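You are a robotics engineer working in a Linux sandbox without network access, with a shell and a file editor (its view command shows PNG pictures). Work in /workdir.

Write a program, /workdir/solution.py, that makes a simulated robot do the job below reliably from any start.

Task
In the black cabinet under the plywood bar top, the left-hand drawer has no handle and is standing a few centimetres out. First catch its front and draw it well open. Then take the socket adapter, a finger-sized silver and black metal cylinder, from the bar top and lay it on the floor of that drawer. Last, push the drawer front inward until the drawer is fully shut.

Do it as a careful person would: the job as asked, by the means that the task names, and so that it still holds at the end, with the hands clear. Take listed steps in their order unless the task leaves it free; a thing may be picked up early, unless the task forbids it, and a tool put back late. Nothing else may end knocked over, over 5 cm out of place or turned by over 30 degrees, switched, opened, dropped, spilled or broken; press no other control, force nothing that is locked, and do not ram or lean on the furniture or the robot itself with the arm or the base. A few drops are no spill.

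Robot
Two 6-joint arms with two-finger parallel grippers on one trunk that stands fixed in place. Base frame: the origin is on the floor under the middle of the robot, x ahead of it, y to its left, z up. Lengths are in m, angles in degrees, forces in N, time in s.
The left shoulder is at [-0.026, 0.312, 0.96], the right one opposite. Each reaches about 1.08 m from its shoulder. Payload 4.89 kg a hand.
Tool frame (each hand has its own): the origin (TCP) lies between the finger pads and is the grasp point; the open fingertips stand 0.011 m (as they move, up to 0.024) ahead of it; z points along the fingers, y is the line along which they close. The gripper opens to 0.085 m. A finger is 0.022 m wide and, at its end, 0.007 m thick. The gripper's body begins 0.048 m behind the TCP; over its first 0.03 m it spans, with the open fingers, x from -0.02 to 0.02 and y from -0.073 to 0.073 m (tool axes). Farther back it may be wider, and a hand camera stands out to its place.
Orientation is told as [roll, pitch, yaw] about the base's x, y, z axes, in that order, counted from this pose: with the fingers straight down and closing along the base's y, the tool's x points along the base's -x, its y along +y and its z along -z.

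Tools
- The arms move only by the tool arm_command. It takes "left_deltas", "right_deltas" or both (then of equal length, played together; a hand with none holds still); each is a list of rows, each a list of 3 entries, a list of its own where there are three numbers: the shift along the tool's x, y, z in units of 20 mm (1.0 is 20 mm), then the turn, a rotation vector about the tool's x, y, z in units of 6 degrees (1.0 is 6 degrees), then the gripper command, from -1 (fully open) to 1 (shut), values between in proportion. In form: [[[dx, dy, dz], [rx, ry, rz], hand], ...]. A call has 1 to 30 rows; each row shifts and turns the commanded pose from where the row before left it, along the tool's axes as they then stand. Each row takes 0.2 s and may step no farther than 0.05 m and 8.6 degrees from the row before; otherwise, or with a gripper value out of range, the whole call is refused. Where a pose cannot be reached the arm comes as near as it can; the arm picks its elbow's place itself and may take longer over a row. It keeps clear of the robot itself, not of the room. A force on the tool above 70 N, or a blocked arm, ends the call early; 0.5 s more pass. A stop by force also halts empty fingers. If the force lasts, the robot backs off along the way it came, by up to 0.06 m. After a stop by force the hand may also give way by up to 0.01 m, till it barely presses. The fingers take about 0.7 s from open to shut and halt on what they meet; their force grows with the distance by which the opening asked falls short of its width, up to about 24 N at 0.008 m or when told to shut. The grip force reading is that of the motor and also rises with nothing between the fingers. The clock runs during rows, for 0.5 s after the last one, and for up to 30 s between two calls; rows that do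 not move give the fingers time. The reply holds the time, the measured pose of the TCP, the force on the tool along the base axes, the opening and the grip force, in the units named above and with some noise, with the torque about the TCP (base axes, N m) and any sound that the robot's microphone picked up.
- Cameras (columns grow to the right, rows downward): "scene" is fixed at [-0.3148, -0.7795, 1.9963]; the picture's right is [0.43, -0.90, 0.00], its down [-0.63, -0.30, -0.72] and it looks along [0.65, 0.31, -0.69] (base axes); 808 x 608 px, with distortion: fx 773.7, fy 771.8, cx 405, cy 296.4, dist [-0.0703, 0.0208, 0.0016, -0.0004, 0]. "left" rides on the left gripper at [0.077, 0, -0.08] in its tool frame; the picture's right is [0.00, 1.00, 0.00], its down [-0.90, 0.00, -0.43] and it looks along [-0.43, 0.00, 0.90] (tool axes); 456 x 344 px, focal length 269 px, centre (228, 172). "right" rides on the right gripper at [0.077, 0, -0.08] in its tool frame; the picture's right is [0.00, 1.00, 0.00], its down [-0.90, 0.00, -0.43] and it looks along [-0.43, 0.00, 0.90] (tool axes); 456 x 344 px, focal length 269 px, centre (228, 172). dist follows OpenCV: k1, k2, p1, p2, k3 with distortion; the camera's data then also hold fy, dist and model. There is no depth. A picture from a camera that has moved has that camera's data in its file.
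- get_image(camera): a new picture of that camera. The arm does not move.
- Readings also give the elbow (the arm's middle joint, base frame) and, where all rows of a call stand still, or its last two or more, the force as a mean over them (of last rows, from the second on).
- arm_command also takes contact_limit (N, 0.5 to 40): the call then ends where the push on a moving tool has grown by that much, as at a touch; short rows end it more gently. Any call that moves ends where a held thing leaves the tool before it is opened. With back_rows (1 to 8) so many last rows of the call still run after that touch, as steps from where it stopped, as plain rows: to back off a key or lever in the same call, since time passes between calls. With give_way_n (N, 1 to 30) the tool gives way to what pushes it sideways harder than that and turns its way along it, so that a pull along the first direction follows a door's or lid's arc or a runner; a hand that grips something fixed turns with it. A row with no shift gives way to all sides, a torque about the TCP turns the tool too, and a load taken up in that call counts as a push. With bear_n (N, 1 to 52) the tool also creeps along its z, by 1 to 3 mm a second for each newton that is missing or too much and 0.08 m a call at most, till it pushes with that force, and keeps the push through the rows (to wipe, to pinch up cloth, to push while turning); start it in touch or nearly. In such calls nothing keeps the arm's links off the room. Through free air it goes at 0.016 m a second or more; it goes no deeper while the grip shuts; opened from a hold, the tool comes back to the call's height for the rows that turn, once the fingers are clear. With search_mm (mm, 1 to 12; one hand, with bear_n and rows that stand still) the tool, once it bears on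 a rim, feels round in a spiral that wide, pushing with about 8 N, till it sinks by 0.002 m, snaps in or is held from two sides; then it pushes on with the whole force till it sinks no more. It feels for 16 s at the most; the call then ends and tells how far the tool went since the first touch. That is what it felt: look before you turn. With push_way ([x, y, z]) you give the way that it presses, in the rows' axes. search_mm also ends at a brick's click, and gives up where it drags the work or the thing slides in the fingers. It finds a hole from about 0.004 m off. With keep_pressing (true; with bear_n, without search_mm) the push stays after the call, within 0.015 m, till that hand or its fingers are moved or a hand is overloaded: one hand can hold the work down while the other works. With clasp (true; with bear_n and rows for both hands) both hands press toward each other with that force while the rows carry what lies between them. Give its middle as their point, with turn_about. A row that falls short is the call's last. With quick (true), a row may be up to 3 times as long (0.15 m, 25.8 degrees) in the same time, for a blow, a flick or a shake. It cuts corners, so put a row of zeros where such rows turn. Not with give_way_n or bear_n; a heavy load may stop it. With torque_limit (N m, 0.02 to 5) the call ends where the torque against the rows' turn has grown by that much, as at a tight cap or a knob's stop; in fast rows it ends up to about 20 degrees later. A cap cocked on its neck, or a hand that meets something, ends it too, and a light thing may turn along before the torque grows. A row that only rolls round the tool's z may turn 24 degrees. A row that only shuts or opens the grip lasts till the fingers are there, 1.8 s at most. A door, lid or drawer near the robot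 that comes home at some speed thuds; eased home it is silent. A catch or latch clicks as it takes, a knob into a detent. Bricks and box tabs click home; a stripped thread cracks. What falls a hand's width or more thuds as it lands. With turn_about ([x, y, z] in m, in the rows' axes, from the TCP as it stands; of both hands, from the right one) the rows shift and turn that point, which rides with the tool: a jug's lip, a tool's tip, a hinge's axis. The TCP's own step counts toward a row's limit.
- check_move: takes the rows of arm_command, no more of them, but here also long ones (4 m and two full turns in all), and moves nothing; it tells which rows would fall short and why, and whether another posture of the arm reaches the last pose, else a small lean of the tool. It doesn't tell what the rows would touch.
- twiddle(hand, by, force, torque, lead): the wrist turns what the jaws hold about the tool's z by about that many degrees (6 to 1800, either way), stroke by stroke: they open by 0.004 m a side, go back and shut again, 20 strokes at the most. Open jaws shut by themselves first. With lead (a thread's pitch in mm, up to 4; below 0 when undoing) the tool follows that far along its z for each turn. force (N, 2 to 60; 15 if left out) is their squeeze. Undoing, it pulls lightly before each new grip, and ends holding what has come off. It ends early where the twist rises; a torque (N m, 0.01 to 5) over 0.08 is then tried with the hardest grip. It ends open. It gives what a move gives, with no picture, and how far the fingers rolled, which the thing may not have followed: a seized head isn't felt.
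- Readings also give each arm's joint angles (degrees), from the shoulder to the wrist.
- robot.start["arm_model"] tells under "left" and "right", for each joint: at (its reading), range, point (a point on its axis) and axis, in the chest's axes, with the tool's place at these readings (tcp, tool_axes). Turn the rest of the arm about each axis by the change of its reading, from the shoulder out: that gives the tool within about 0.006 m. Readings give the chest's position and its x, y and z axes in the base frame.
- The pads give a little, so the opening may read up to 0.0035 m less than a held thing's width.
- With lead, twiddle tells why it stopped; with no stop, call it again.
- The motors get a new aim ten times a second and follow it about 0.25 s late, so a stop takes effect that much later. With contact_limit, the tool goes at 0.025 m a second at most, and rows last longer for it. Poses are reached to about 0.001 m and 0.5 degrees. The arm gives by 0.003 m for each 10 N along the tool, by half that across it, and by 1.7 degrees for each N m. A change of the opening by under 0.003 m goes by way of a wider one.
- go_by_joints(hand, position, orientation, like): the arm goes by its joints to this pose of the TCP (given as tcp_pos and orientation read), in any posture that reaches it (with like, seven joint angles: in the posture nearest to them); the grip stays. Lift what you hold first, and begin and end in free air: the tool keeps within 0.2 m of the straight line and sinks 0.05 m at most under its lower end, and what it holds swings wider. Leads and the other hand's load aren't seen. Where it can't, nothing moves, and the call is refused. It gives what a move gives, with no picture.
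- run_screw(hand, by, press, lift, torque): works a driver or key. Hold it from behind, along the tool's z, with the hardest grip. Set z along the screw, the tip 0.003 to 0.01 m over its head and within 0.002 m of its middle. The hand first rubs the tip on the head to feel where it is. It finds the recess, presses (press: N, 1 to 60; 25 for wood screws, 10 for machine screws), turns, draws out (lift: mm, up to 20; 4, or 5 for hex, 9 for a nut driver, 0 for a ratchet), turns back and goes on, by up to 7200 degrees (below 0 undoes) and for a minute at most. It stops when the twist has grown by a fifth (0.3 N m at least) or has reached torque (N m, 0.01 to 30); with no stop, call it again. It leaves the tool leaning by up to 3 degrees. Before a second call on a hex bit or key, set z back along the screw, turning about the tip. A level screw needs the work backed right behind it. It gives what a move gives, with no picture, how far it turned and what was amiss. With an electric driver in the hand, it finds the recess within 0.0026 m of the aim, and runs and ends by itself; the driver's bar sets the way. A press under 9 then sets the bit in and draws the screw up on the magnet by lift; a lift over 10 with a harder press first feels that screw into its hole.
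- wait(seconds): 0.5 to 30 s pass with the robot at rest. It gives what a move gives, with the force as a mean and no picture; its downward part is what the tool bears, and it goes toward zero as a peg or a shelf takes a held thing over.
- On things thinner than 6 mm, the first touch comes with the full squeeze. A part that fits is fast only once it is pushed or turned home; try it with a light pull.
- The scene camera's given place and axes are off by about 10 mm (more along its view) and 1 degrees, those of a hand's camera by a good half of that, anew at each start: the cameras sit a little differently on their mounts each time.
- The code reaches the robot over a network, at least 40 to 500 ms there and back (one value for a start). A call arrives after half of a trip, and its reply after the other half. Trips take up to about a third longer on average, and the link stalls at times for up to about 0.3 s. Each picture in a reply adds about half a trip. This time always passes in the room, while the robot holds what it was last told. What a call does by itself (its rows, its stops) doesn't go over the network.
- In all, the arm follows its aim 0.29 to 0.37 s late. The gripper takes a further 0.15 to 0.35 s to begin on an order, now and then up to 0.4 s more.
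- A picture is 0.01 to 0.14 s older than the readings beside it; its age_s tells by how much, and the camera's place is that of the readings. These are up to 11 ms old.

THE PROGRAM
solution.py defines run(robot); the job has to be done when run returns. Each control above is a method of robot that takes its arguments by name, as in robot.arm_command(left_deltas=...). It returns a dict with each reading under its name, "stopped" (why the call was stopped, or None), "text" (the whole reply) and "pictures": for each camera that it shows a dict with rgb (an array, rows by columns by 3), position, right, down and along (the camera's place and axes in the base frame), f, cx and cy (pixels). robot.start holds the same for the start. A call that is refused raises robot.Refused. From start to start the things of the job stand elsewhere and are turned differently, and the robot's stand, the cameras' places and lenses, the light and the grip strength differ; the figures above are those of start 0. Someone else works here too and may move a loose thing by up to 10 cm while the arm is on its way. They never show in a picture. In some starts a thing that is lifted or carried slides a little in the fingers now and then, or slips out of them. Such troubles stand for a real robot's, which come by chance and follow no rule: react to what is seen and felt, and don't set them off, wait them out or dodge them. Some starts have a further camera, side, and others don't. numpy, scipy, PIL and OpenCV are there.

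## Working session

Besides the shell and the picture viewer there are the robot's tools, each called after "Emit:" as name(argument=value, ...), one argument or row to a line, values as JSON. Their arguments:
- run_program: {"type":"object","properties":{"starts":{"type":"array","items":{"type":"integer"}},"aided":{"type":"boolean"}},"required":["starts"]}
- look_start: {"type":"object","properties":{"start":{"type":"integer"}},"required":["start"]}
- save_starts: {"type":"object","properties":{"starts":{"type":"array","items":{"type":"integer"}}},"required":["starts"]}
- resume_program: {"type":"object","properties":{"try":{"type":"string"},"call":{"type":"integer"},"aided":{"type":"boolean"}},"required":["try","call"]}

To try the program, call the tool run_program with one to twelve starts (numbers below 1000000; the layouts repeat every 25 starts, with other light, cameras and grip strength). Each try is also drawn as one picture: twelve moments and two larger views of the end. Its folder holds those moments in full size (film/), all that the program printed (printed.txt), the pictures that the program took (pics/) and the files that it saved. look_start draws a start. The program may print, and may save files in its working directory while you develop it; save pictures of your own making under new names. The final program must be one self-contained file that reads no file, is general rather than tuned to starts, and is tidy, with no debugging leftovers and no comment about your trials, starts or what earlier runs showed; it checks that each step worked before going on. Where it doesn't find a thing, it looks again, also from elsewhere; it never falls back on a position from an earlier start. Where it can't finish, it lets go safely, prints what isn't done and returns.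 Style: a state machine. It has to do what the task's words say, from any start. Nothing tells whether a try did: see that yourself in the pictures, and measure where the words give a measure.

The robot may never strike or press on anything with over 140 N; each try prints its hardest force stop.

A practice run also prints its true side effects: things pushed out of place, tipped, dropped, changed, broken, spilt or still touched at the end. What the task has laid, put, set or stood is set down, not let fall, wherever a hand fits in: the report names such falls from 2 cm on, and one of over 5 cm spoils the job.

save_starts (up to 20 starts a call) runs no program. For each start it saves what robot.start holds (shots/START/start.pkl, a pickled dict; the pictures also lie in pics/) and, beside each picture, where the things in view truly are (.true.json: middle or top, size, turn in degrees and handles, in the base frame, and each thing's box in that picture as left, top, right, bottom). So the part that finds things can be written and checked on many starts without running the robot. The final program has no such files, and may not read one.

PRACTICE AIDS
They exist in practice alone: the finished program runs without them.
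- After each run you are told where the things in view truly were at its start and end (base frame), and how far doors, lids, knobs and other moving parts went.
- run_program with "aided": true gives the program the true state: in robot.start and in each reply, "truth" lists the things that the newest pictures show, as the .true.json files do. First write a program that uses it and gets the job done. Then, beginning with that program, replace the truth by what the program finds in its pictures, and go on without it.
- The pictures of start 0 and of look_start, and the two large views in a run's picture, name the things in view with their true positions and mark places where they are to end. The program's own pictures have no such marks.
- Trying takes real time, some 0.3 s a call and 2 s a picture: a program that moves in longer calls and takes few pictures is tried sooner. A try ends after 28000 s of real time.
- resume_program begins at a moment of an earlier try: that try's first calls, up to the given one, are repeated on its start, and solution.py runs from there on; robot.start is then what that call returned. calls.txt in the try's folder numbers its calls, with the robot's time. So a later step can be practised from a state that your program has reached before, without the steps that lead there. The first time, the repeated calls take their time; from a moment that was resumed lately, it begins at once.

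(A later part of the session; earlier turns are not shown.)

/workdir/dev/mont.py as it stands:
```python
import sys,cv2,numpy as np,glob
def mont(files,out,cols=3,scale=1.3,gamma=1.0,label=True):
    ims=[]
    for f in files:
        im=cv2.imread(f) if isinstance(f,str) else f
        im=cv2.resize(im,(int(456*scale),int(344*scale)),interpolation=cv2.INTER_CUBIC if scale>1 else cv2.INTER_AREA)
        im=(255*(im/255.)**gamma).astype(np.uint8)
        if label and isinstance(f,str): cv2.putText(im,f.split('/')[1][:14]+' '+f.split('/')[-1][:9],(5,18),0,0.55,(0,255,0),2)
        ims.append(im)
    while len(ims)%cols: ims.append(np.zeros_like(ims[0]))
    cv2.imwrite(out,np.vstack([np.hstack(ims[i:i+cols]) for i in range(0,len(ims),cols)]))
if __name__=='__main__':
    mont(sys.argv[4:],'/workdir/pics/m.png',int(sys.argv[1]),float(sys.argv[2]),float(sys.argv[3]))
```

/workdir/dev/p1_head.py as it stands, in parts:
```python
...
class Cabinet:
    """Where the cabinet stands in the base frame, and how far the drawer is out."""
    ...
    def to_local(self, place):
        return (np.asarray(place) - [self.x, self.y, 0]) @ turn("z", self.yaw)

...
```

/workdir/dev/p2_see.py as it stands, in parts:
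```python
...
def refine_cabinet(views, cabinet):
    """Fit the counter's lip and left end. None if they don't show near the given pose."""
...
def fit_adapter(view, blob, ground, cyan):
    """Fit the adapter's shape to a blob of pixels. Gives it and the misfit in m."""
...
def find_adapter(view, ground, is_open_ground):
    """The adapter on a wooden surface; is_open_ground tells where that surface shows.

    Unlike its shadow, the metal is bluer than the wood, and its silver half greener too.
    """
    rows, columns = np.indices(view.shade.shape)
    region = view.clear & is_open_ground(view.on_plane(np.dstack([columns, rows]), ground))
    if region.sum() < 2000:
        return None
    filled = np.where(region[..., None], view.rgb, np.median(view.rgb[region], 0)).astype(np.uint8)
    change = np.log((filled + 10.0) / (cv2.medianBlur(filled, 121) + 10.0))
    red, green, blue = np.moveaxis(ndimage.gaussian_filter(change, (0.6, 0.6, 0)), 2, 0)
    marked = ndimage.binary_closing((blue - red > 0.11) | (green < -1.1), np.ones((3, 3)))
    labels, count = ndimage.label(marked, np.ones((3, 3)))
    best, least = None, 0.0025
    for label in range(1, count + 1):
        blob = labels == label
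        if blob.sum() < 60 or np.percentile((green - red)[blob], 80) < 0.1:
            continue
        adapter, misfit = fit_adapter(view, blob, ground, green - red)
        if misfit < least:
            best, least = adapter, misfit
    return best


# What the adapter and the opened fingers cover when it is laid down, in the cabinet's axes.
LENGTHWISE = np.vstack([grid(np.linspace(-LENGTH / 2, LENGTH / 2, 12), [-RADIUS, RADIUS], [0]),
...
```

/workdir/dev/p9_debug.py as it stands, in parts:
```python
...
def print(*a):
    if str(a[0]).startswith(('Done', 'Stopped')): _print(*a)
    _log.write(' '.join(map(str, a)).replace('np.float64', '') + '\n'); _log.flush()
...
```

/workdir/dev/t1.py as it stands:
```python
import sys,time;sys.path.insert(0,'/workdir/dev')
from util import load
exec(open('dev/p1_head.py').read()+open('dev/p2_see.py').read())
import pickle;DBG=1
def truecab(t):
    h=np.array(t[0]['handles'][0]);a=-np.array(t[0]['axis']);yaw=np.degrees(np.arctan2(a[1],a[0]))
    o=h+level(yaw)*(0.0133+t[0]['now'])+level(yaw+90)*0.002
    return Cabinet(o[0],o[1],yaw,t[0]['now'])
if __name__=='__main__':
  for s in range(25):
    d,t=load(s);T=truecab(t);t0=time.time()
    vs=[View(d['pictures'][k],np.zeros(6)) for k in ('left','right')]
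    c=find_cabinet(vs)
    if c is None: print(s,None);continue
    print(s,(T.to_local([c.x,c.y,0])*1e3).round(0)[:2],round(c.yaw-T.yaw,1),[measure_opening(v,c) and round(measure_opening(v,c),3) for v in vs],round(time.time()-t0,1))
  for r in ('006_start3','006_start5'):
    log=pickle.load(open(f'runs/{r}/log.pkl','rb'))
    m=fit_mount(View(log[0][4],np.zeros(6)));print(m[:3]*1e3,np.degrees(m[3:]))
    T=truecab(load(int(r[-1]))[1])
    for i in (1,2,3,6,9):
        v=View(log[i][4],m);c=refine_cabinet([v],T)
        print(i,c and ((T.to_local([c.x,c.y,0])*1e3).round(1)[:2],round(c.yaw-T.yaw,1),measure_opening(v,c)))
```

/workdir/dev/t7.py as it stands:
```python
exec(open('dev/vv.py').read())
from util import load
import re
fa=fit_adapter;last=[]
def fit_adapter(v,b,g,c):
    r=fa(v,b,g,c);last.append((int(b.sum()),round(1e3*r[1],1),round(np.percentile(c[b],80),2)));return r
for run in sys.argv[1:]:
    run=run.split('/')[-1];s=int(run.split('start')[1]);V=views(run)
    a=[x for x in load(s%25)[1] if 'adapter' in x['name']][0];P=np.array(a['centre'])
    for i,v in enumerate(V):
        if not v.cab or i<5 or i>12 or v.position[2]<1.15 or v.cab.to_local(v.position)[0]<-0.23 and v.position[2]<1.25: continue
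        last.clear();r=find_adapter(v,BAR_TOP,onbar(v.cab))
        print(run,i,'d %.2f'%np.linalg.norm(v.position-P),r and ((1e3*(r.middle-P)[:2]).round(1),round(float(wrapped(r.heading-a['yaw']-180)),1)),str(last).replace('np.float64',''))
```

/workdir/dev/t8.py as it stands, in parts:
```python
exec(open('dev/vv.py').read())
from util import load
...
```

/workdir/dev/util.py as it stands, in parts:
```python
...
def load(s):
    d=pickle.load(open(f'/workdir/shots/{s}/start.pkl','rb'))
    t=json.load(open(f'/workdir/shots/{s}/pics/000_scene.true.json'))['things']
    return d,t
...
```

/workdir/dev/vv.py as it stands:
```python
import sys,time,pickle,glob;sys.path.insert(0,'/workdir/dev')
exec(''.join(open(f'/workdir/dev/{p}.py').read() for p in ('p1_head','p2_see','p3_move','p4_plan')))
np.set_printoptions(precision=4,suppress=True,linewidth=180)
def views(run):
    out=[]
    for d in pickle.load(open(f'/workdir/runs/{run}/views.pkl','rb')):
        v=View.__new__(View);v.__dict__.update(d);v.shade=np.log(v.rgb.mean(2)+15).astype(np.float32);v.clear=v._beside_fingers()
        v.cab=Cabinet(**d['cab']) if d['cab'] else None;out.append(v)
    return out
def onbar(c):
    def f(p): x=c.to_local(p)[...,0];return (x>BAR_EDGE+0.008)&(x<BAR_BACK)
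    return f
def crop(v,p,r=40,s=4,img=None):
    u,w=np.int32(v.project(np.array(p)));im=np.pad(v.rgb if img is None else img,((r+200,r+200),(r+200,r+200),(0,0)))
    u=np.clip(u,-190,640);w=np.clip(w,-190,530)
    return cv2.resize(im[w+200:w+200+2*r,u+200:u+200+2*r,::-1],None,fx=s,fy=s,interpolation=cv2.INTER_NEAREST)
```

```bash
cd /workdir && f(){ cut -c1-230 | sed 's/array//g; s/stopped in row/STOP/; s/the force on the tool changed by as much as was asked.*/touch/' | grep -v "^   view"; }; echo "### 10"; sed -n '/== carry/,$p' runs/009_start10/log.txt | head -28 | f; echo "### 14"; sed -n '/== find_adapter/,/== push_shut/p' runs/009_start14/log.txt | f; grep -l "left the\|slip\|thud\|leaves" runs/009*/log.txt; grep -h -o "\['.*" runs/009*/log.txt | cut -c1-150 | sort | uniq -c | sort -rn | head
```

```text
### 10
== carry
   l 6  at [ 0.2498 -0.0034  1.1319] F [0.4, 0.1, -0.1] w 0.0221 t 260.9   
   l 41  at [-0.0502  0.0629  0.7739] F [-0.1, -0.3, -0.7] w 0.0221 t 270.9   
== set_down
   l 15 3 at [-0.034   0.0657  0.7484] F [-0.1, 0.2, 0.2] w 0.0221 t 275.0 STOP 15 (left hand): touch
   l 3  at [-0.034   0.0657  0.7484] F [0.0, 0.6, -0.7] w 0.0398 t 277.0   
   l 16  at [-0.2067  0.0651  0.9672] F [0.5, -0.4, 0.3] w 0.0398 t 281.1   
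   l 3  at [-0.2067  0.0651  0.9672] F [0.2, 0.6, 0.6] w 0.0851 t 283.3   
Stopped: step 'check_drawer' did not succeed. Not done: lay the adapter in it, push the drawer shut.
### 14
== find_adapter
   r 5  at [-0.191   0.003   1.1607] F [0.5, -0.5, -0.1] w 0.0853 t 56.5   
   r 8  at [-0.0791 -0.0014  1.3277] F [0.2, -0.6, -0.3] w 0.0853 t 59.1   
    find_adapter None 0.1s
   r 6  at [-0.0784 -0.1522  1.3313] F [0.2, 0.0, 0.8] w 0.0853 t 62.1   
    find_adapter Adapter(middle=([ 0.9748, -0.1755,  1.091 ]), heading=(72.35959522220122)) 0.1s
== hover
   r 10  at [ 0.2066 -0.1307  1.1905] F [-0.5, 0.2, -0.8] w 0.0853 t 66.0   
    find_adapter Adapter(middle=([ 0.9822, -0.1745,  1.091 ]), heading=(75.78561276522095)) 0.1s
    right 0.075 Hold(point=([ 0.9822, -0.1745,  1.091 ]), heading=(345.78561276522095), lean=36) Hold(point=([ 0.6635, -0.0799,  0.733 ]), heading=(-0.8400000000000013), lean=30) [-0.0456 -0.061   0.733 ]
== grip
   r 7  at [ 0.2442 -0.1422  1.139 ] F [-0.4, -0.4, 0.0] w 0.0853 t 69.2   
    find_adapter None 0.1s
   r 6  at [ 0.2095 -0.1346  1.1895] F [0.3, -0.9, 0.5] w 0.0853 t 72.0   
== find_adapter
   r 11  at [-0.0817 -0.1538  1.33  ] F [-0.1, -0.4, 0.1] w 0.0853 t 75.2   
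    find_adapter Adapter(middle=([ 0.9001, -0.1455,  1.091 ]), heading=(45.09752646298498)) 0.1s
== hover
   r 9  at [ 0.1541 -0.1597  1.1942] F [-0.2, 0.0, 0.2] w 0.0853 t 78.9   
    find_adapter Adapter(middle=([ 0.9071, -0.1453,  1.091 ]), heading=(47.98663823514772)) 0.1s
    right 0.022 Hold(point=([ 0.9138, -0.1379,  1.091 ]), heading=(47.98663823514773), lean=32) Hold(point=([ 0.6814, -0.0862,  0.733 ]), heading=(-0.8400000000000013), lean=32) [-0.0276 -0.067   0.733 ]
== grip
   r 6  at [ 0.1811 -0.1438  1.148 ] F [-1.1, -0.9, 1.2] w 0.0853 t 81.8   
    find_adapter Adapter(middle=([ 0.9077, -0.1442,  1.091 ]), heading=(48.28835996940658)) 0.1s
   r 6  at [ 0.1888 -0.1332  1.1335] F [-0.3, 0.2, 0.3] w 0.0853 t 84.7   
   r 13 4 at [ 0.1995 -0.1234  1.1063] F [0.3, 0.9, 0.4] w 0.0853 t 88.3   
   r 3  at [ 0.1991 -0.124   1.1069] F [0.5, 1.7, 1.5] w 0.0208 t 90.9   
== carry
   r 5  at [ 0.1895 -0.1336  1.133 ] F [-0.7, 0.2, -0.1] w 0.0003 t 92.9   
   r 8  at [ 0.1903 -0.1336  1.132 ] F [0.1, -0.1, -1.2] w 0.0003 t 94.5 STOP 1 (right hand): the held thing left the tool; the commanded pose is now the measured one  
   r 3  at [ 0.1895 -0.1336  1.1331] F [0.1, 0.1, -0.3] w 0.0854 t 97.0   
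== find_adapter
   r 10  at [-0.1197 -0.1308  1.1632] F [-0.6, 0.7, -0.4] w 0.0854 t 100.0   
   r 9  at [-0.0815 -0.1224  1.3267] F [-0.4, -0.1, 0.2] w 0.0854 t 102.8   
    find_adapter Adapter(middle=([ 0.898 , -0.1504,  1.091 ]), heading=(43.50144023928616)) 0.1s
== hover
   r 9  at [ 0.1522 -0.1685  1.1972] F [-0.1, -0.9, -0.5] w 0.0854 t 106.4   
    find_adapter Adapter(middle=([ 0.9058, -0.1504,  1.091 ]), heading=(47.04820211082123)) 0.1s
    right 0.022 Hold(point=([ 0.9126, -0.1431,  1.091 ]), heading=(47.04820211082123), lean=32) Hold(point=([ 0.6814, -0.0862,  0.733 ]), heading=(-0.8400000000000013), lean=32) [-0.0276 -0.067   0.733 ]
== grip
   r 6  at [ 0.1788 -0.1469  1.1481] F [-1.1, 0.0, 0.1] w 0.0854 t 109.3   
    find_adapter Adapter(middle=([ 0.9063, -0.1494,  1.091 ]), heading=(47.11171003043238)) 0.1s
   r 6  at [ 0.1871 -0.139   1.1316] F [-0.6, -0.5, -0.2] w 0.0854 t 112.2   
   r 12 4 at [ 0.1988 -0.1268  1.1065] F [-0.7, -0.4, -1.2] w 0.0854 t 115.6   
   r 3  at [ 0.1988 -0.1268  1.1065] F [-0.1, 0.1, 0.2] w 0.0205 t 118.0   
== carry
   r 6  at [ 0.1865 -0.1375  1.132 ] F [-0.7, -0.1, -0.5] w 0.0205 t 120.2   
   r 41  at [-0.0521 -0.0679  0.7751] F [0.2, 0.0, -0.7] w 0.0205 t 131.0   
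== set_down
   r 15 3 at [-0.0416 -0.0676  0.7555] F [0.9, 0.6, 0.2] w 0.0205 t 134.8 STOP 12 (right hand): touch
   r 3  at [-0.0412 -0.0679  0.7554] F [0.5, -0.6, -0.7] w 0.0405 t 137.4   
   r 15  at [-0.1792 -0.0663  0.9749] F [0.1, 0.3, 0.2] w 0.0405 t 141.4   
   r 3  at [-0.1792 -0.0663  0.9748] F [0.1, 0.5, -0.5] w 0.0853 t 143.6   
== check_drawer
   r 8  at [-0.191  -0.0004  1.0815] F [0.3, -0.1, -0.3] w 0.0853 t 146.3   
    find_adapter None 0.1s
   r 5  at [-0.2003  0.0387  0.9965] F [0.3, 0.4, -0.4] w 0.0853 t 148.9   
    find_adapter None 0.1s
   r 4  at [-0.2007 -0.0396  0.9981] F [1.1, -0.2, -0.4] w 0.0853 t 151.4   
    find_adapter Adapter(middle=([ 0.6649, -0.0866,  0.733 ]), heading=(-3.5650080291558455)) 0.1s
== push_shut
runs/009_start11/log.txt
runs/009_start13/log.txt
runs/009_start14/log.txt
      2 ['heard: thud']
```

```bash
cd /workdir && f(){ cut -c1-230 | sed 's/array//g; s/stopped in row/STOP/; s/the force on the tool changed by as much as was asked.*/touch/' | grep -v "^   view"; }; grep -n -B3 -A3 "left the\|thud" runs/009_start11/log.txt runs/009_start13/log.txt | cut -d/ -f2- | f; echo "### 10"; grep -n "==\|find_adapter A" runs/009_start10/log.txt | f; cat > dev/t9.py <<'EOF'
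exec(open('dev/vv.py').read())
from util import load
from t1 import truecab
import re
for run in sys.argv[1:]:
    run=run.split('/')[-1];s=int(run.split('start')[1]);V=views(run);T=truecab(load(s%25)[1])
    c=[v.cab for v in V if v.cab and v.cab.opening>0.2][0]
    txt=open(f'runs/{run}/log.txt').read()
    m=re.search(r' 10 at \[\s*(\S+).*',txt[txt.find('== push_shut'):]) if 'push_shut' in txt else None
    op=re.findall(r'measure_opening (\S+)',txt)
    print(run,(T.to_local([c.x,c.y,0])*1e3).round(1)[:2],round(c.yaw-T.yaw,2),'stop true x',m and round(1e3*(float(m.group(1))+T.to_local([c.x,c.y,0])[0]),1),[o[:6] for o in op],re.search(r'fit_mount (\[.*\])',txt).group(1))
EOF
python3 dev/t9.py runs/008* runs/009*
```

```text
009_start11/log.txt-68-   l 6  at [-0.4012 -0.0023  0.8911] F [-0.9, -0.5, -0.1] w 0.0001 t 102.4   
009_start11/log.txt-69-   l 4 5 at [-0.4004  0.0011  0.8402] F [-0.1, -0.6, -0.2] w 0.0001 t 105.6   
009_start11/log.txt-70-   l 12 15 at [-0.0589  0.0016  0.8423] F [-2.9, -1.4, 1.8] w 0.0001 t 120.5   
009_start11/log.txt:71:   l 25 10 at [-0.0481  0.0007  0.841 ] F [-0.5, 0.4, -0.8] w 0.0001 t 123.9 STOP 13 (left hand): touch
009_start11/log.txt-72-   l 6  at [-0.0778  0.0013  0.8408] F [0.9, -0.4, -0.4] w 0.0001 t 125.9   
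009_start11/log.txt-73-   l 10  at [-0.1598  0.0002  0.97  ] F [0.2, 0.7, 0.1] w 0.0001 t 128.7   
009_start11/log.txt-74-   l 3  at [-0.1597  0.0001  0.9703] F [-0.5, 0.2, -0.2] w 0.0851 t 131.1   
--
009_start13/log.txt-50-== carry
009_start13/log.txt-51-   l 5  at [0.2146 0.0142 1.1317] F [-0.2, -0.3, -0.3] w 0.022 t 69.0   
009_start13/log.txt-52-   view 8
009_start13/log.txt:53:   l 41  at [0.0603 0.0093 1.1305] F [-0.2, 0.6, -0.5] w 0.0 t 72.4 STOP 13 (left hand): the held thing left the tool; the commanded pose is now the measured one  
009_start13/log.txt-54-   view 9
009_start13/log.txt-55-   l 8  at [-0.0115  0.0106  1.2209] F [-0.7, -0.1, 0.4] w 0.0 t 75.0   
009_start13/log.txt-56-   l 3  at [-0.0114  0.0107  1.2209] F [1.0, 0.0, 0.1] w 0.085 t 77.3   
### 10
1:== find_cabinet
4:== measure_cabinet
18:== draw_open
25:== check_open
30:== map_floor
33:== find_adapter
40:    find_adapter Adapter(middle=([1.0285, 0.1766, 1.091 ]), heading=(-3.7609404142308067)) 0.1s
41:== hover
46:== find_adapter
52:    find_adapter Adapter(middle=([1.0288, 0.1768, 1.091 ]), heading=(-3.236833258931754)) 0.1s
53:== hover
58:== find_adapter
86:== check_drawer
96:== find_adapter
103:    find_adapter Adapter(middle=([1.0285, 0.1765, 1.091 ]), heading=(-4.068164856184968)) 0.1s
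104:== hover
109:== find_adapter
115:    find_adapter Adapter(middle=([1.0287, 0.1775, 1.091 ]), heading=(-3.430041677384602)) 0.1s
116:== hover
121:== find_adapter
133:    find_adapter Adapter(middle=([1.0274, 0.1778, 1.091 ]), heading=(349.666492293745)) 0.1s
134:== hover
137:    find_adapter Adapter(middle=([1.0322, 0.1772, 1.091 ]), heading=(352.60040705458033)) 0.1s
139:== grip
144:== find_adapter
156:    find_adapter Adapter(middle=([1.0269, 0.1783, 1.091 ]), heading=(350.0896315368826)) 0.1s
157:== hover
160:    find_adapter Adapter(middle=([1.032 , 0.1776, 1.091 ]), heading=(352.5606699683118)) 0.1s
162:== grip
167:== find_adapter
173:    find_adapter Adapter(middle=([1.0292, 0.1765, 1.091 ]), heading=(-3.8222575366864175)) 0.1s
174:== hover
179:== find_adapter
185:    find_adapter Adapter(middle=([1.0284, 0.1768, 1.091 ]), heading=(-3.407175364289188)) 0.1s
186:== hover
191:== find_adapter
197:    find_adapter Adapter(middle=([1.0293, 0.1769, 1.091 ]), heading=(-4.237308288882663)) 0.1s
198:== hover
203:== find_adapter
231:== check_drawer
241:== find_adapter
254:    find_adapter Adapter(middle=([1.0277, 0.1779, 1.091 ]), heading=(349.1699574477681)) 0.1s
255:== hover
258:    find_adapter Adapter(middle=([1.0321, 0.1771, 1.091 ]), heading=(352.2686802562324)) 0.1s
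260:== grip
263:    find_adapter Adapter(middle=([1.0332, 0.1771, 1.091 ]), heading=(352.29131506708245)) 0.1s
267:== carry
272:== set_down
008_start0 [3.4 6.8] -0.16 stop true x -41.9 ['0.0620', '0.3521'] [-0.0033  0.0037 -0.0143 -0.0023 -0.0032  0.0017]
008_start17 [ 1.7 -0.5] -0.52 stop true x -42.4 ['0.0620', '0.3491'] [ 0.0009  0.0024  0.0167 -0.0028  0.0013  0.0033]
008_start18 [ 0.6 -0.5] -0.04 stop true x None ['0.0610', '0.3549'] [ 0.0012  0.0004 -0.0065  0.0003 -0.0017 -0.0032]
008_start20 [-2.8  2.7] 0.26 stop true x -42.3 ['0.0598', '0.3542'] [-0.003  -0.0027  0.0047  0.0011 -0.0017 -0.0022]
008_start4 [0.3 2.7] 0.08 stop true x None ['0.0614', '0.3517'] [ 0.0011  0.0039  0.0012 -0.0015 -0.0014 -0.0014]
008_start5 [ 2.9 -0.5] -0.0 stop true x -42.5 ['0.0626', '0.3484'] [-0.0041 -0.0021 -0.0039  0.0022  0.0004  0.0129]
008_start6 [ 1.8 -1.3] 0.0 stop true x -42.3 ['0.0618', '0.3495'] [ 0.001   0.      0.0005 -0.0013  0.0021  0.0072]
008_start8 [2.7 5.7] 0.08 stop true x -42.1 ['0.0625', '0.3511'] [ 0.0022 -0.0006 -0.0034  0.0016 -0.0004 -0.0067]
009_start1 [ 0.9 -1. ] -0.0 stop true x -42.1 ['0.0619', '0.3487'] [ 0.0062 -0.002  -0.0065 -0.0015  0.0026  0.0006]
009_start10 [-2.3 -0. ] -0.16 stop true x None ['0.0602', '0.3543'] [-0.0006  0.0025 -0.0019 -0.0018  0.0009  0.0042]
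009_start11 [5.9 2.5] 0.4 stop true x -42.2 ['0.0641', '0.3478'] [ 0.0009  0.0036 -0.0043 -0.0002 -0.0002 -0.0028]
009_start12 [1.1 0.5] -0.02 stop true x -42.5 ['0.0610', '0.3499'] [-0.0012  0.0057 -0.0048 -0.0013 -0.0001 -0.0038]
009_start13 [ 2.4 -1.1] -0.2 stop true x -42.3 ['0.0613', '0.3511'] [-0.0023  0.0001  0.0022 -0.0001 -0.0011 -0.0006]
009_start14 [-8.3 -3.6] -0.84 stop true x -41.9 ['0.0570', '0.3556'] [-0.0012  0.0039 -0.0009 -0.0017  0.002   0.005 ]
009_start15 [2.8 3.1] 0.38 stop true x None ['0.0625', '0.3206', '0.3210', '0.3213', '0.3224', '0.3219'] [ 0.0046  0.0052  0.0113 -0.005   0.     -0.0035]
009_start18 [ 0.6 -0.5] -0.04 stop true x -42.2 ['0.0615', '0.3538'] [ 0.0012  0.0004 -0.0065  0.0004 -0.0019 -0.0031]
009_start2 [-1.9 -6. ] -0.26 stop true x -42.2 ['0.0603', '0.3536'] [-0.0009  0.0006 -0.0046  0.0012 -0.0005 -0.0043]
009_start4 [-0.4  2.7] 0.1 stop true x None ['0.0609', '0.3506'] [ 0.0011  0.0039  0.0012 -0.0016 -0.0014 -0.0013]
009_start7 [-0.8 -3. ] -0.08 stop true x -42.3 ['0.0612', '0.3526'] [-0.0016 -0.0006  0.004  -0.0001 -0.0002 -0.0039]
009_start9 [0.3 4.4] 0.14 stop true x -42.3 ['0.0610', '0.3487'] [-0.004   0.0047 -0.0137  0.0014 -0.0023 -0.0021]
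```

```bash
cd /workdir && python3 - <<'EOF'
exec(open('dev/vv.py').read())
from mont import mont
V=views('009_start14');W=views('009_start10');X=views('009_start13');print(len(V),len(W))
mont([v.rgb[...,::-1].copy() for v in (V[8],V[16],V[17],V[18],V[19],V[20],V[21],V[22],W[5],W[7],X[8],X[10])],'pics/m.png',3,1.0)
EOF
grep -n "view" runs/009_start14/log.txt | tail -12 | tr '\n' ' '
```

```text
22 71
57:   view 10 62:   view 11 69:   view 12 75:   view 13 79:   view 14 84:   view 15 91:   view 16 93:   view 17 96:   view 18 102:   view 19 105:   view 20 108:   view 21 Traceback (most recent call last):
  File "<stdin>", line 4, in <module>
IndexError: list index out of range
```

View /workdir/pics/m.png

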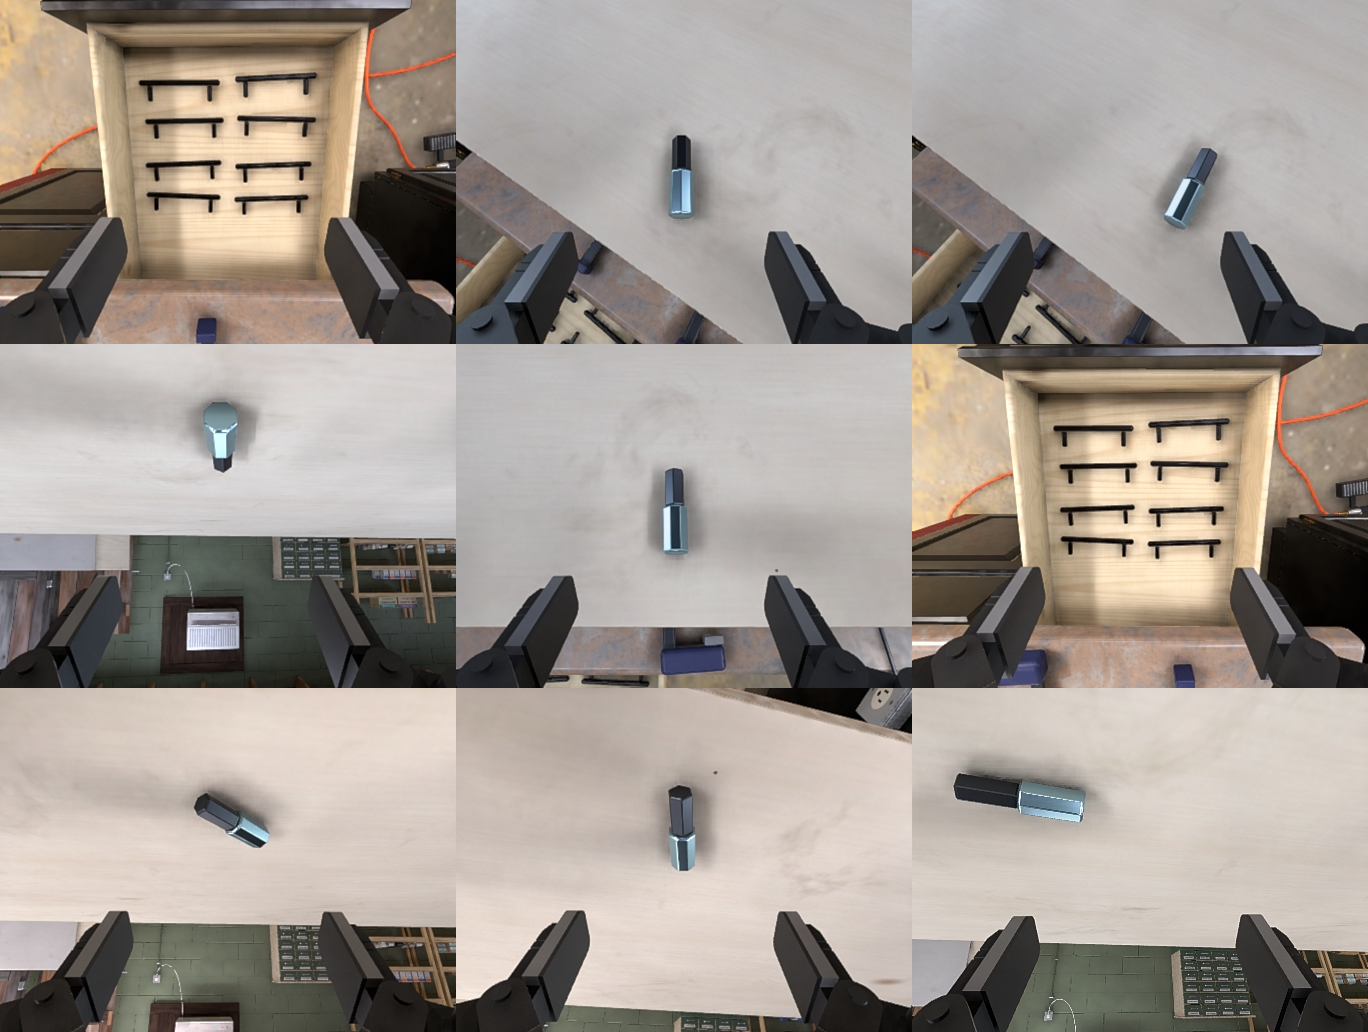

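```bash
cd /workdir && python3 - <<'EOF'
exec(open('dev/vv.py').read())
from mont import mont
V=views('009_start14');W=views('009_start10');X=views('009_start13')
mont([v.rgb[...,::-1].copy() for v in (V[16],V[17],V[18],V[19],V[20],V[21],W[5],W[7],W[8],X[8],X[10],V[2])],'pics/m.png',3,1.0)
EOF
python3 dev/t7.py runs/009_start10
```

```text
009_start10 5 d 0.53 None [(88, (10.5), (0.13))]
009_start10 6 d 0.55 (array([-2.5,  0.6]), 3.2) [(216, (2.3), (0.11))]
009_start10 7 d 0.21 None [(676, (7.1), (0.18))]
009_start10 8 d 0.53 None [(96, (9.4), (0.13))]
009_start10 9 d 0.55 (array([-2.2,  0.8]), 3.8) [(221, (2.2), (0.11))]
009_start10 10 d 0.21 None [(674, (7.3), (0.18))]
009_start10 11 d 0.53 None [(87, (10.1), (0.12))]
009_start10 12 d 0.55 None [(206, (2.7), (0.1))]
```

View /workdir/pics/m.png

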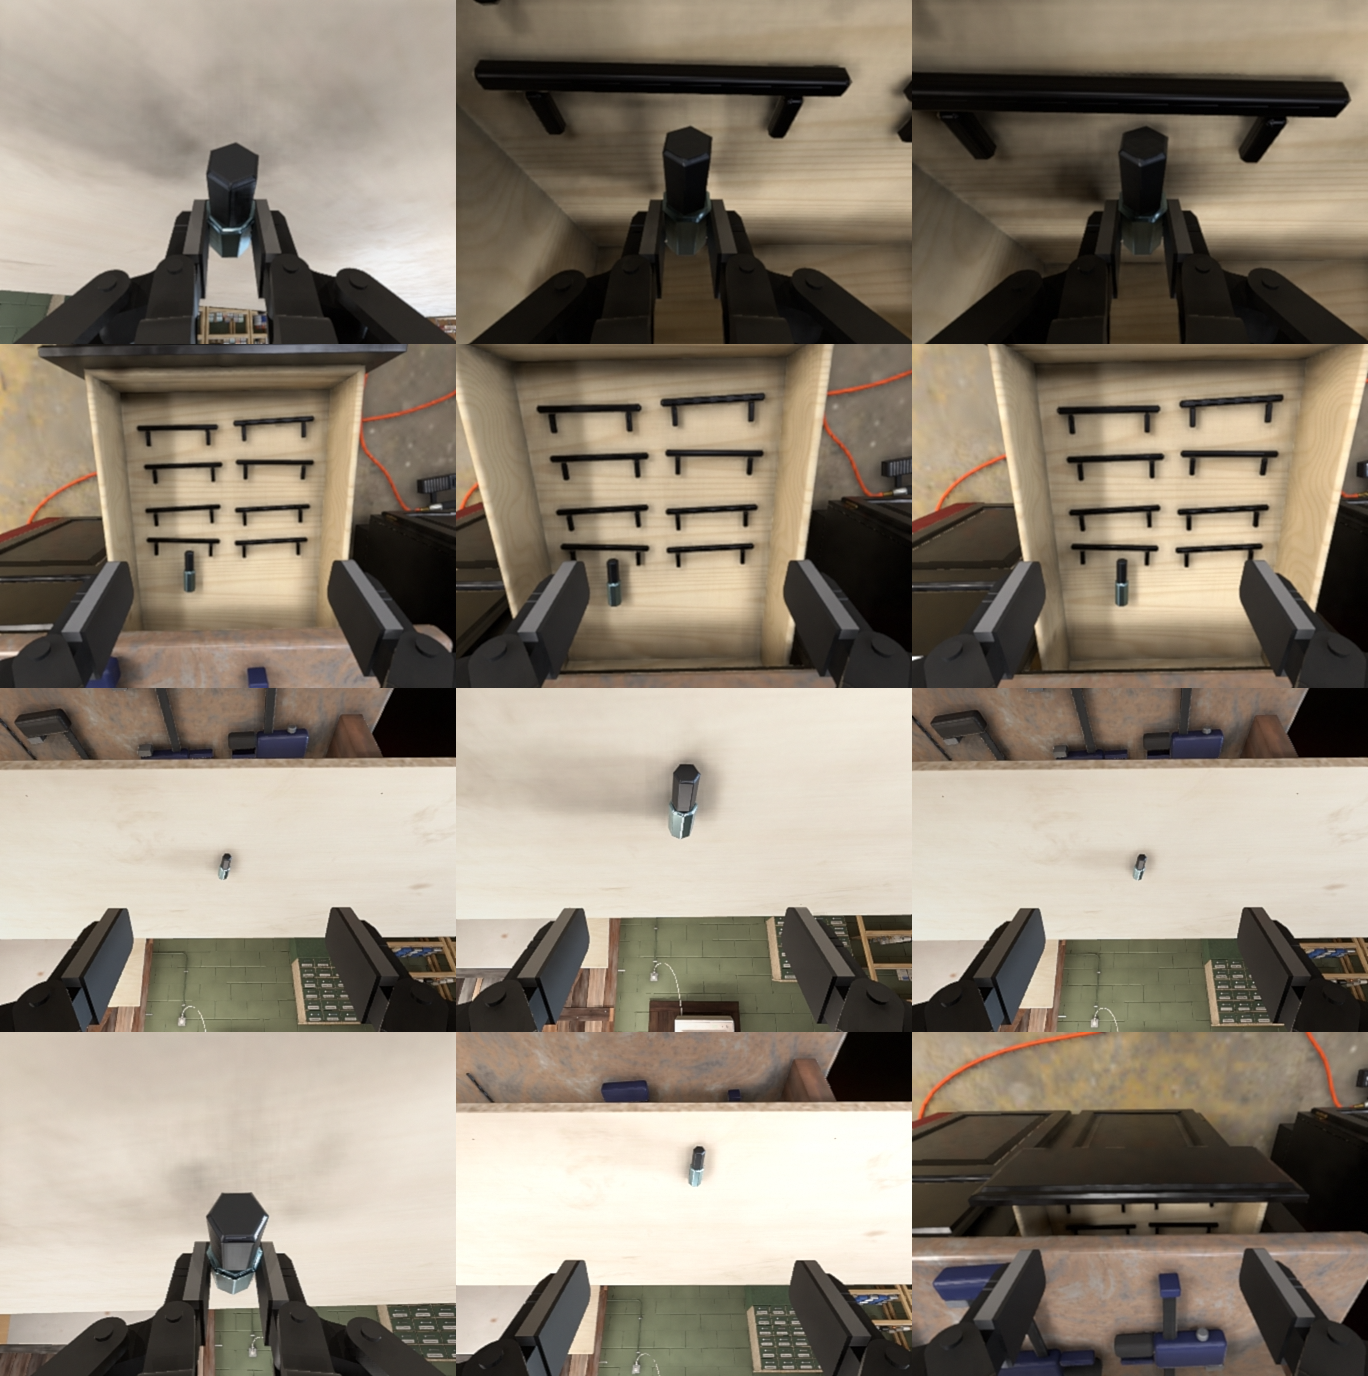

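```bash
cd /workdir && python3 - <<'EOF'
s=open('dev/p2_see.py').read()
i=s.index("    marked = ndimage.binary_closing((blue - red");j=s.index("# What the adapter and the opened")
s=s[:i]+'''    best, least = None, 0.0028
    for darkness in (0.3, 0.5, 0.75, 1.1):
        marked = ndimage.binary_closing((blue - red > 0.11) | (green < -darkness), np.ones((3, 3)))
        labels, count = ndimage.label(marked, np.ones((3, 3)))
        for label in range(1, count + 1):
            blob = labels == label
            if blob.sum() < 60 or np.percentile((green - red)[blob], 85) < 0.06:
                continue
            adapter, misfit = fit_adapter(view, blob, ground, green - red)
            if misfit < least:
                best, least = adapter, misfit
    return best


'''+s[j:]
open('dev/p2_see.py','w').write(s)
EOF
python3 dev/t7.py runs/009_start1[0-4] runs/009_start[1279] runs/008_start5 | grep -v "None \[\]" | cut -c1-170
cat > dev/t10.py <<'EOF'
exec(open('dev/vv.py').read())
from util import load
from t1 import truecab
for run in sys.argv[1:]:
    run=run.split('/')[-1];s=int(run.split('start')[1]);V=views(run);T=Cabinet(**truecab(load(s%25)[1]).__dict__)
    k=[i for i,v in enumerate(V) if abs(T.to_local(v.position)[2]-1.123)<0.02 and abs(T.to_local(v.position)[0]+0.225)<0.03][0]
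    out=[]
    for vs in ([V[k-1]],[V[k]]):
        c=refine_cabinet(vs,T);out.append(c and ((T.to_local([c.x,c.y,0])*1e3).round(1)[:2],round(float(c.yaw-T.yaw),2)))
    print(run,out)
EOF
python3 dev/t10.py runs/009* runs/008_start[058]
```

```text
009_start10 5 d 0.53 (array([-4.9,  1.7]), 0.4) [(272, (1.5), (0.1)), (224, (1.0), (0.11)), (167, (1.7), (0.12)), (88, (10.5), (0.13))]
009_start10 6 d 0.55 (array([-4.4,  1. ]), 1.7) [(366, (2.6), (0.08)), (275, (1.3), (0.1)), (236, (2.0), (0.1)), (216, (2.3), (0.11))]
009_start10 7 d 0.21 (array([0.2, 1.9]), 0.0) [(2325, (1.5), (0.12)), (1766, (0.8), (0.13)), (1369, (1.0), (0.14)), (676, (7.1), (0.18))]
009_start10 8 d 0.53 (array([-4.6,  1.6]), 0.3) [(279, (2.0), (0.11)), (225, (1.2), (0.11)), (173, (1.6), (0.12)), (96, (9.4), (0.13))]
009_start10 9 d 0.55 (array([-5. ,  0.7]), 2.2) [(376, (2.5), (0.09)), (274, (1.6), (0.1)), (240, (2.0), (0.1)), (221, (2.2), (0.11))]
009_start10 10 d 0.21 (array([0.2, 1.7]), 0.1) [(2326, (1.5), (0.12)), (1771, (0.8), (0.13)), (1385, (1.0), (0.14)), (674, (7.3), (0.18))]
009_start10 11 d 0.53 (array([-4.6,  1.7]), 0.7) [(272, (2.1), (0.1)), (224, (1.0), (0.11)), (166, (1.6), (0.11)), (87, (10.1), (0.12))]
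009_start10 12 d 0.55 (array([-4.5,  1. ]), 2.1) [(377, (2.6), (0.07)), (261, (1.9), (0.09)), (230, (2.2), (0.1)), (206, (2.7), (0.1))]
009_start11 5 d 0.40 (array([ 4.9, -2.5]), 0.4) [(898, (1.4), (0.16)), (686, (0.6), (0.17)), (618, (0.8), (0.17)), (582, (1.5), (0.17))]
009_start11 6 d 0.23 (array([ 1.4, -4.3]), -0.3) [(2847, (2.8), (0.19)), (1984, (1.2), (0.19)), (1621, (0.6), (0.19)), (1491, (1.2), (0.2))]
009_start11 7 d 0.17 (array([ 1.4, -3.9]), -0.3) [(3907, (2.1), (0.19)), (2696, (0.6), (0.2)), (2481, (0.5), (0.2)), (2385, (0.9), (0.2))]
009_start11 8 d 0.16 None [(13700, (74.9), (0.07)), (13180, (75.2), (0.07)), (12742, (75.8), (0.08)), (11292, (75.4), (0.08))]
009_start12 5 d 0.49 (array([1.9, 0. ]), -0.7) [(575, (1.2), (0.21)), (458, (0.6), (0.22)), (424, (0.9), (0.22)), (405, (1.2), (0.22))]
009_start12 6 d 0.41 None [(271, (6.9), (0.11)), (236, (7.9), (0.11)), (218, (8.3), (0.11)), (207, (8.6), (0.11))]
009_start12 7 d 0.20 (array([ 3.2, -0.1]), 0.0) [(3430, (0.9), (0.21)), (3050, (0.7), (0.22)), (2777, (0.6), (0.22)), (2624, (0.6), (0.22))]
009_start13 5 d 0.49 (array([ 4.1, -1.8]), 0.7) [(379, (1.9), (0.12)), (287, (0.7), (0.13)), (260, (0.8), (0.14)), (225, (1.4), (0.14))]
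009_start13 6 d 0.20 (array([ 2.9, -1.2]), -0.0) [(2261, (1.0), (0.1)), (2022, (0.6), (0.11)), (1867, (0.7), (0.12)), (1651, (0.8), (0.14))]
009_start13 7 d 0.15 (array([ 3.6, -1.3]), 0.1) [(3423, (1.0), (0.13)), (3058, (0.4), (0.13)), (2787, (0.4), (0.14)), (2514, (0.5), (0.14))]
009_start13 10 d 0.49 (array([-97.8,  15.5]), 12.4) [(578, (1.2), (0.12)), (459, (0.8), (0.13)), (419, (1.0), (0.13)), (324, (1.3), (0.14))]
009_start13 11 d 0.29 (array([-97.9,  15.6]), 11.8) [(2337, (1.9), (0.13)), (1908, (0.7), (0.14)), (1823, (0.8), (0.14)), (1674, (0.9), (0.15))]
009_start13 12 d 0.24 (array([-98. ,  16.2]), 11.8) [(3423, (1.3), (0.11)), (2971, (0.5), (0.12)), (2726, (0.5), (0.12)), (2607, (0.6), (0.12))]
009_start14 5 d 0.55 (array([-13.4,   1.3]), 2.8) [(505, (1.1), (0.2)), (385, (1.5), (0.21)), (348, (1.8), (0.21)), (319, (2.6), (0.21))]
009_start14 6 d 0.53 (array([-13.2,  -1.8]), 1.0) [(470, (1.0), (0.18)), (357, (1.1), (0.19)), (336, (1.7), (0.19)), (315, (2.2), (0.19))]
009_start14 7 d 0.22 (array([-3.4,  0.4]), 0.7) [(3114, (1.5), (0.22)), (2643, (1.0), (0.23)), (2377, (1.1), (0.23)), (2256, (1.2), (0.23))]
009_start14 8 d 0.16 (array([-73.9,  28.6]), -21.9) [(11872, (2.3), (0.15)), (10901, (2.2), (0.16)), (4564, (14.5), (0.1)), (5085, (9.6), (0.25)), (4178, (15.5), (0.1)), 
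009_start14 9 d 0.54 (array([-85.7,  28.1]), -28.7) [(553, (1.6), (0.17)), (434, (0.8), (0.19)), (395, (1.2), (0.2)), (366, (1.5), (0.21))]
009_start14 10 d 0.25 (array([-77.8,  28.8]), -27.0) [(2608, (1.9), (0.17)), (1897, (0.8), (0.19)), (1773, (1.1), (0.2)), (1713, (1.3), (0.2))]
009_start14 11 d 0.20 (array([-77.4,  29.4]), -26.6) [(4138, (1.9), (0.16)), (2927, (0.7), (0.18)), (2817, (0.9), (0.19)), (2742, (1.0), (0.19))]
009_start14 12 d 0.18 None [(12502, (58.5), (0.07)), (10848, (59.7), (0.08)), (9849, (59.8), (0.09)), (8761, (60.1), (0.11))]
009_start1 5 d 0.47 (array([0.9, 0.4]), -0.2) [(634, (1.4), (0.2)), (314, (26.3), (0.07)), (506, (0.6), (0.21)), (314, (26.3), (0.07)), (477, (0.6), (0.21)), (314, (26.3)
009_start1 6 d 0.22 (array([ 1.2, -0.8]), -0.3) [(3109, (1.2), (0.21)), (2766, (0.8), (0.21)), (2469, (0.4), (0.21)), (2323, (0.5), (0.21))]
009_start1 7 d 0.16 (array([ 1.3, -1.1]), 0.6) [(5526, (1.0), (0.2)), (4967, (0.8), (0.21)), (4637, (0.5), (0.21)), (4175, (0.3), (0.22))]
009_start2 5 d 0.46 (array([-4.5, -2.8]), 0.4) [(702, (1.2), (0.2)), (539, (1.2), (0.2)), (486, (1.6), (0.2)), (458, (2.1), (0.21))]
009_start2 6 d 0.37 None [(416, (6.4), (0.19)), (344, (7.6), (0.21)), (318, (7.9), (0.21)), (318, (7.9), (0.21))]
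009_start2 7 d 0.23 (array([ 0.6, -0.4]), 0.1) [(1993, (2.3), (0.2)), (1093, (308.1), (0.09)), (1511, (1.8), (0.21)), (1051, (310.7), (0.09)), (1307, (0.9), (0.21)), (780
009_start2 8 d 0.18 (array([  0. , -81.7]), -3.0) [(9459, (2.2), (0.16)), (883, (188.9), (0.06)), (8081, (1.8), (0.16)), (802, (192.5), (0.06)), (7703, (1.2), (0.17)), (3
009_start2 9 d 0.30 (array([ -1.5, -84.7]), -2.5) [(2193, (2.0), (0.21)), (1676, (1.4), (0.23)), (1468, (1.3), (0.23)), (1440, (1.6), (0.24))]
009_start2 10 d 0.26 (array([ -1.5, -87.2]), -1.0) [(2923, (2.2), (0.2)), (1251, (155.7), (0.06)), (2279, (0.5), (0.2)), (1141, (153.1), (0.06)), (2060, (1.0), (0.2)), (7
009_start2 11 d 0.24 None [(11418, (94.7), (0.06)), (11181, (93.6), (0.06)), (10590, (95.5), (0.07)), (8954, (103.4), (0.11))]
009_start7 5 d 0.55 (array([-2.3, -2.7]), 0.8) [(271, (1.5), (0.11)), (224, (0.7), (0.11)), (196, (1.3), (0.12)), (167, (1.8), (0.12))]
009_start7 6 d 0.20 (array([ 0.9, -1.2]), 0.2) [(2725, (2.8), (0.14)), (1899, (0.5), (0.19)), (1827, (0.7), (0.2)), (1587, (0.9), (0.2))]
009_start7 7 d 0.15 (array([ 2.2, -1.3]), 0.1) [(3850, (2.6), (0.14)), (3085, (0.6), (0.19)), (2652, (0.5), (0.21)), (2501, (0.7), (0.21))]
009_start9 5 d 0.61 (array([-1.2,  1. ]), -0.1) [(283, (1.5), (0.17)), (233, (2.4), (0.18)), (211, (2.4), (0.18)), (210, (2.4), (0.18))]
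009_start9 6 d 0.22 (array([ 1.1, -1.3]), 1.5) [(3097, (1.2), (0.2)), (2636, (0.8), (0.21)), (2290, (0.9), (0.21)), (2229, (1.0), (0.21))]
009_start9 7 d 0.16 (array([ 2.4, -1.9]), 0.7) [(5153, (1.2), (0.21)), (4503, (0.9), (0.22)), (3940, (0.9), (0.22)), (3783, (0.8), (0.22))]
008_start5 5 d 0.61 (array([ 2.4, -3.4]), -1.2) [(257, (0.6), (0.19)), (229, (0.8), (0.19)), (218, (1.5), (0.19)), (213, (1.9), (0.19))]
008_start5 6 d 0.21 (array([1. , 1.7]), -0.5) [(3383, (1.1), (0.22)), (3116, (1.1), (0.22)), (2824, (1.0), (0.22)), (2552, (1.0), (0.22))]
009_start1 [(array([ 1.3, -1. ]), -0.06), None]
009_start10 [(array([-2.7,  0. ]), -0.1), None]
009_start11 [(array([7., 2.]), 0.24), None]
009_start12 [(array([0.8, 1. ]), -0.72), None]
009_start13 [(array([ 2.8, -1. ]), -0.22), None]
009_start14 [(array([-8.3, -4.2]), -0.46), None]
009_start15 [(array([4.1, 3.2]), 0.42), None]
009_start18 [(array([0.7, 0. ]), -0.06), None]
009_start2 [(array([-2. , -5.2]), -0.26), None]
009_start4 [(array([-0.,  2.]), 0.26), None]
009_start7 [(array([-0.7, -3. ]), -0.08), None]
009_start9 [(array([2.1, 6.2]), -0.14), None]
008_start0 [(array([6.3, 6.2]), 0.32), None]
008_start5 [(array([4.2, 0. ]), -0.16), None]
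008_start8 [(array([3.4, 6.2]), 0.04), None]
```

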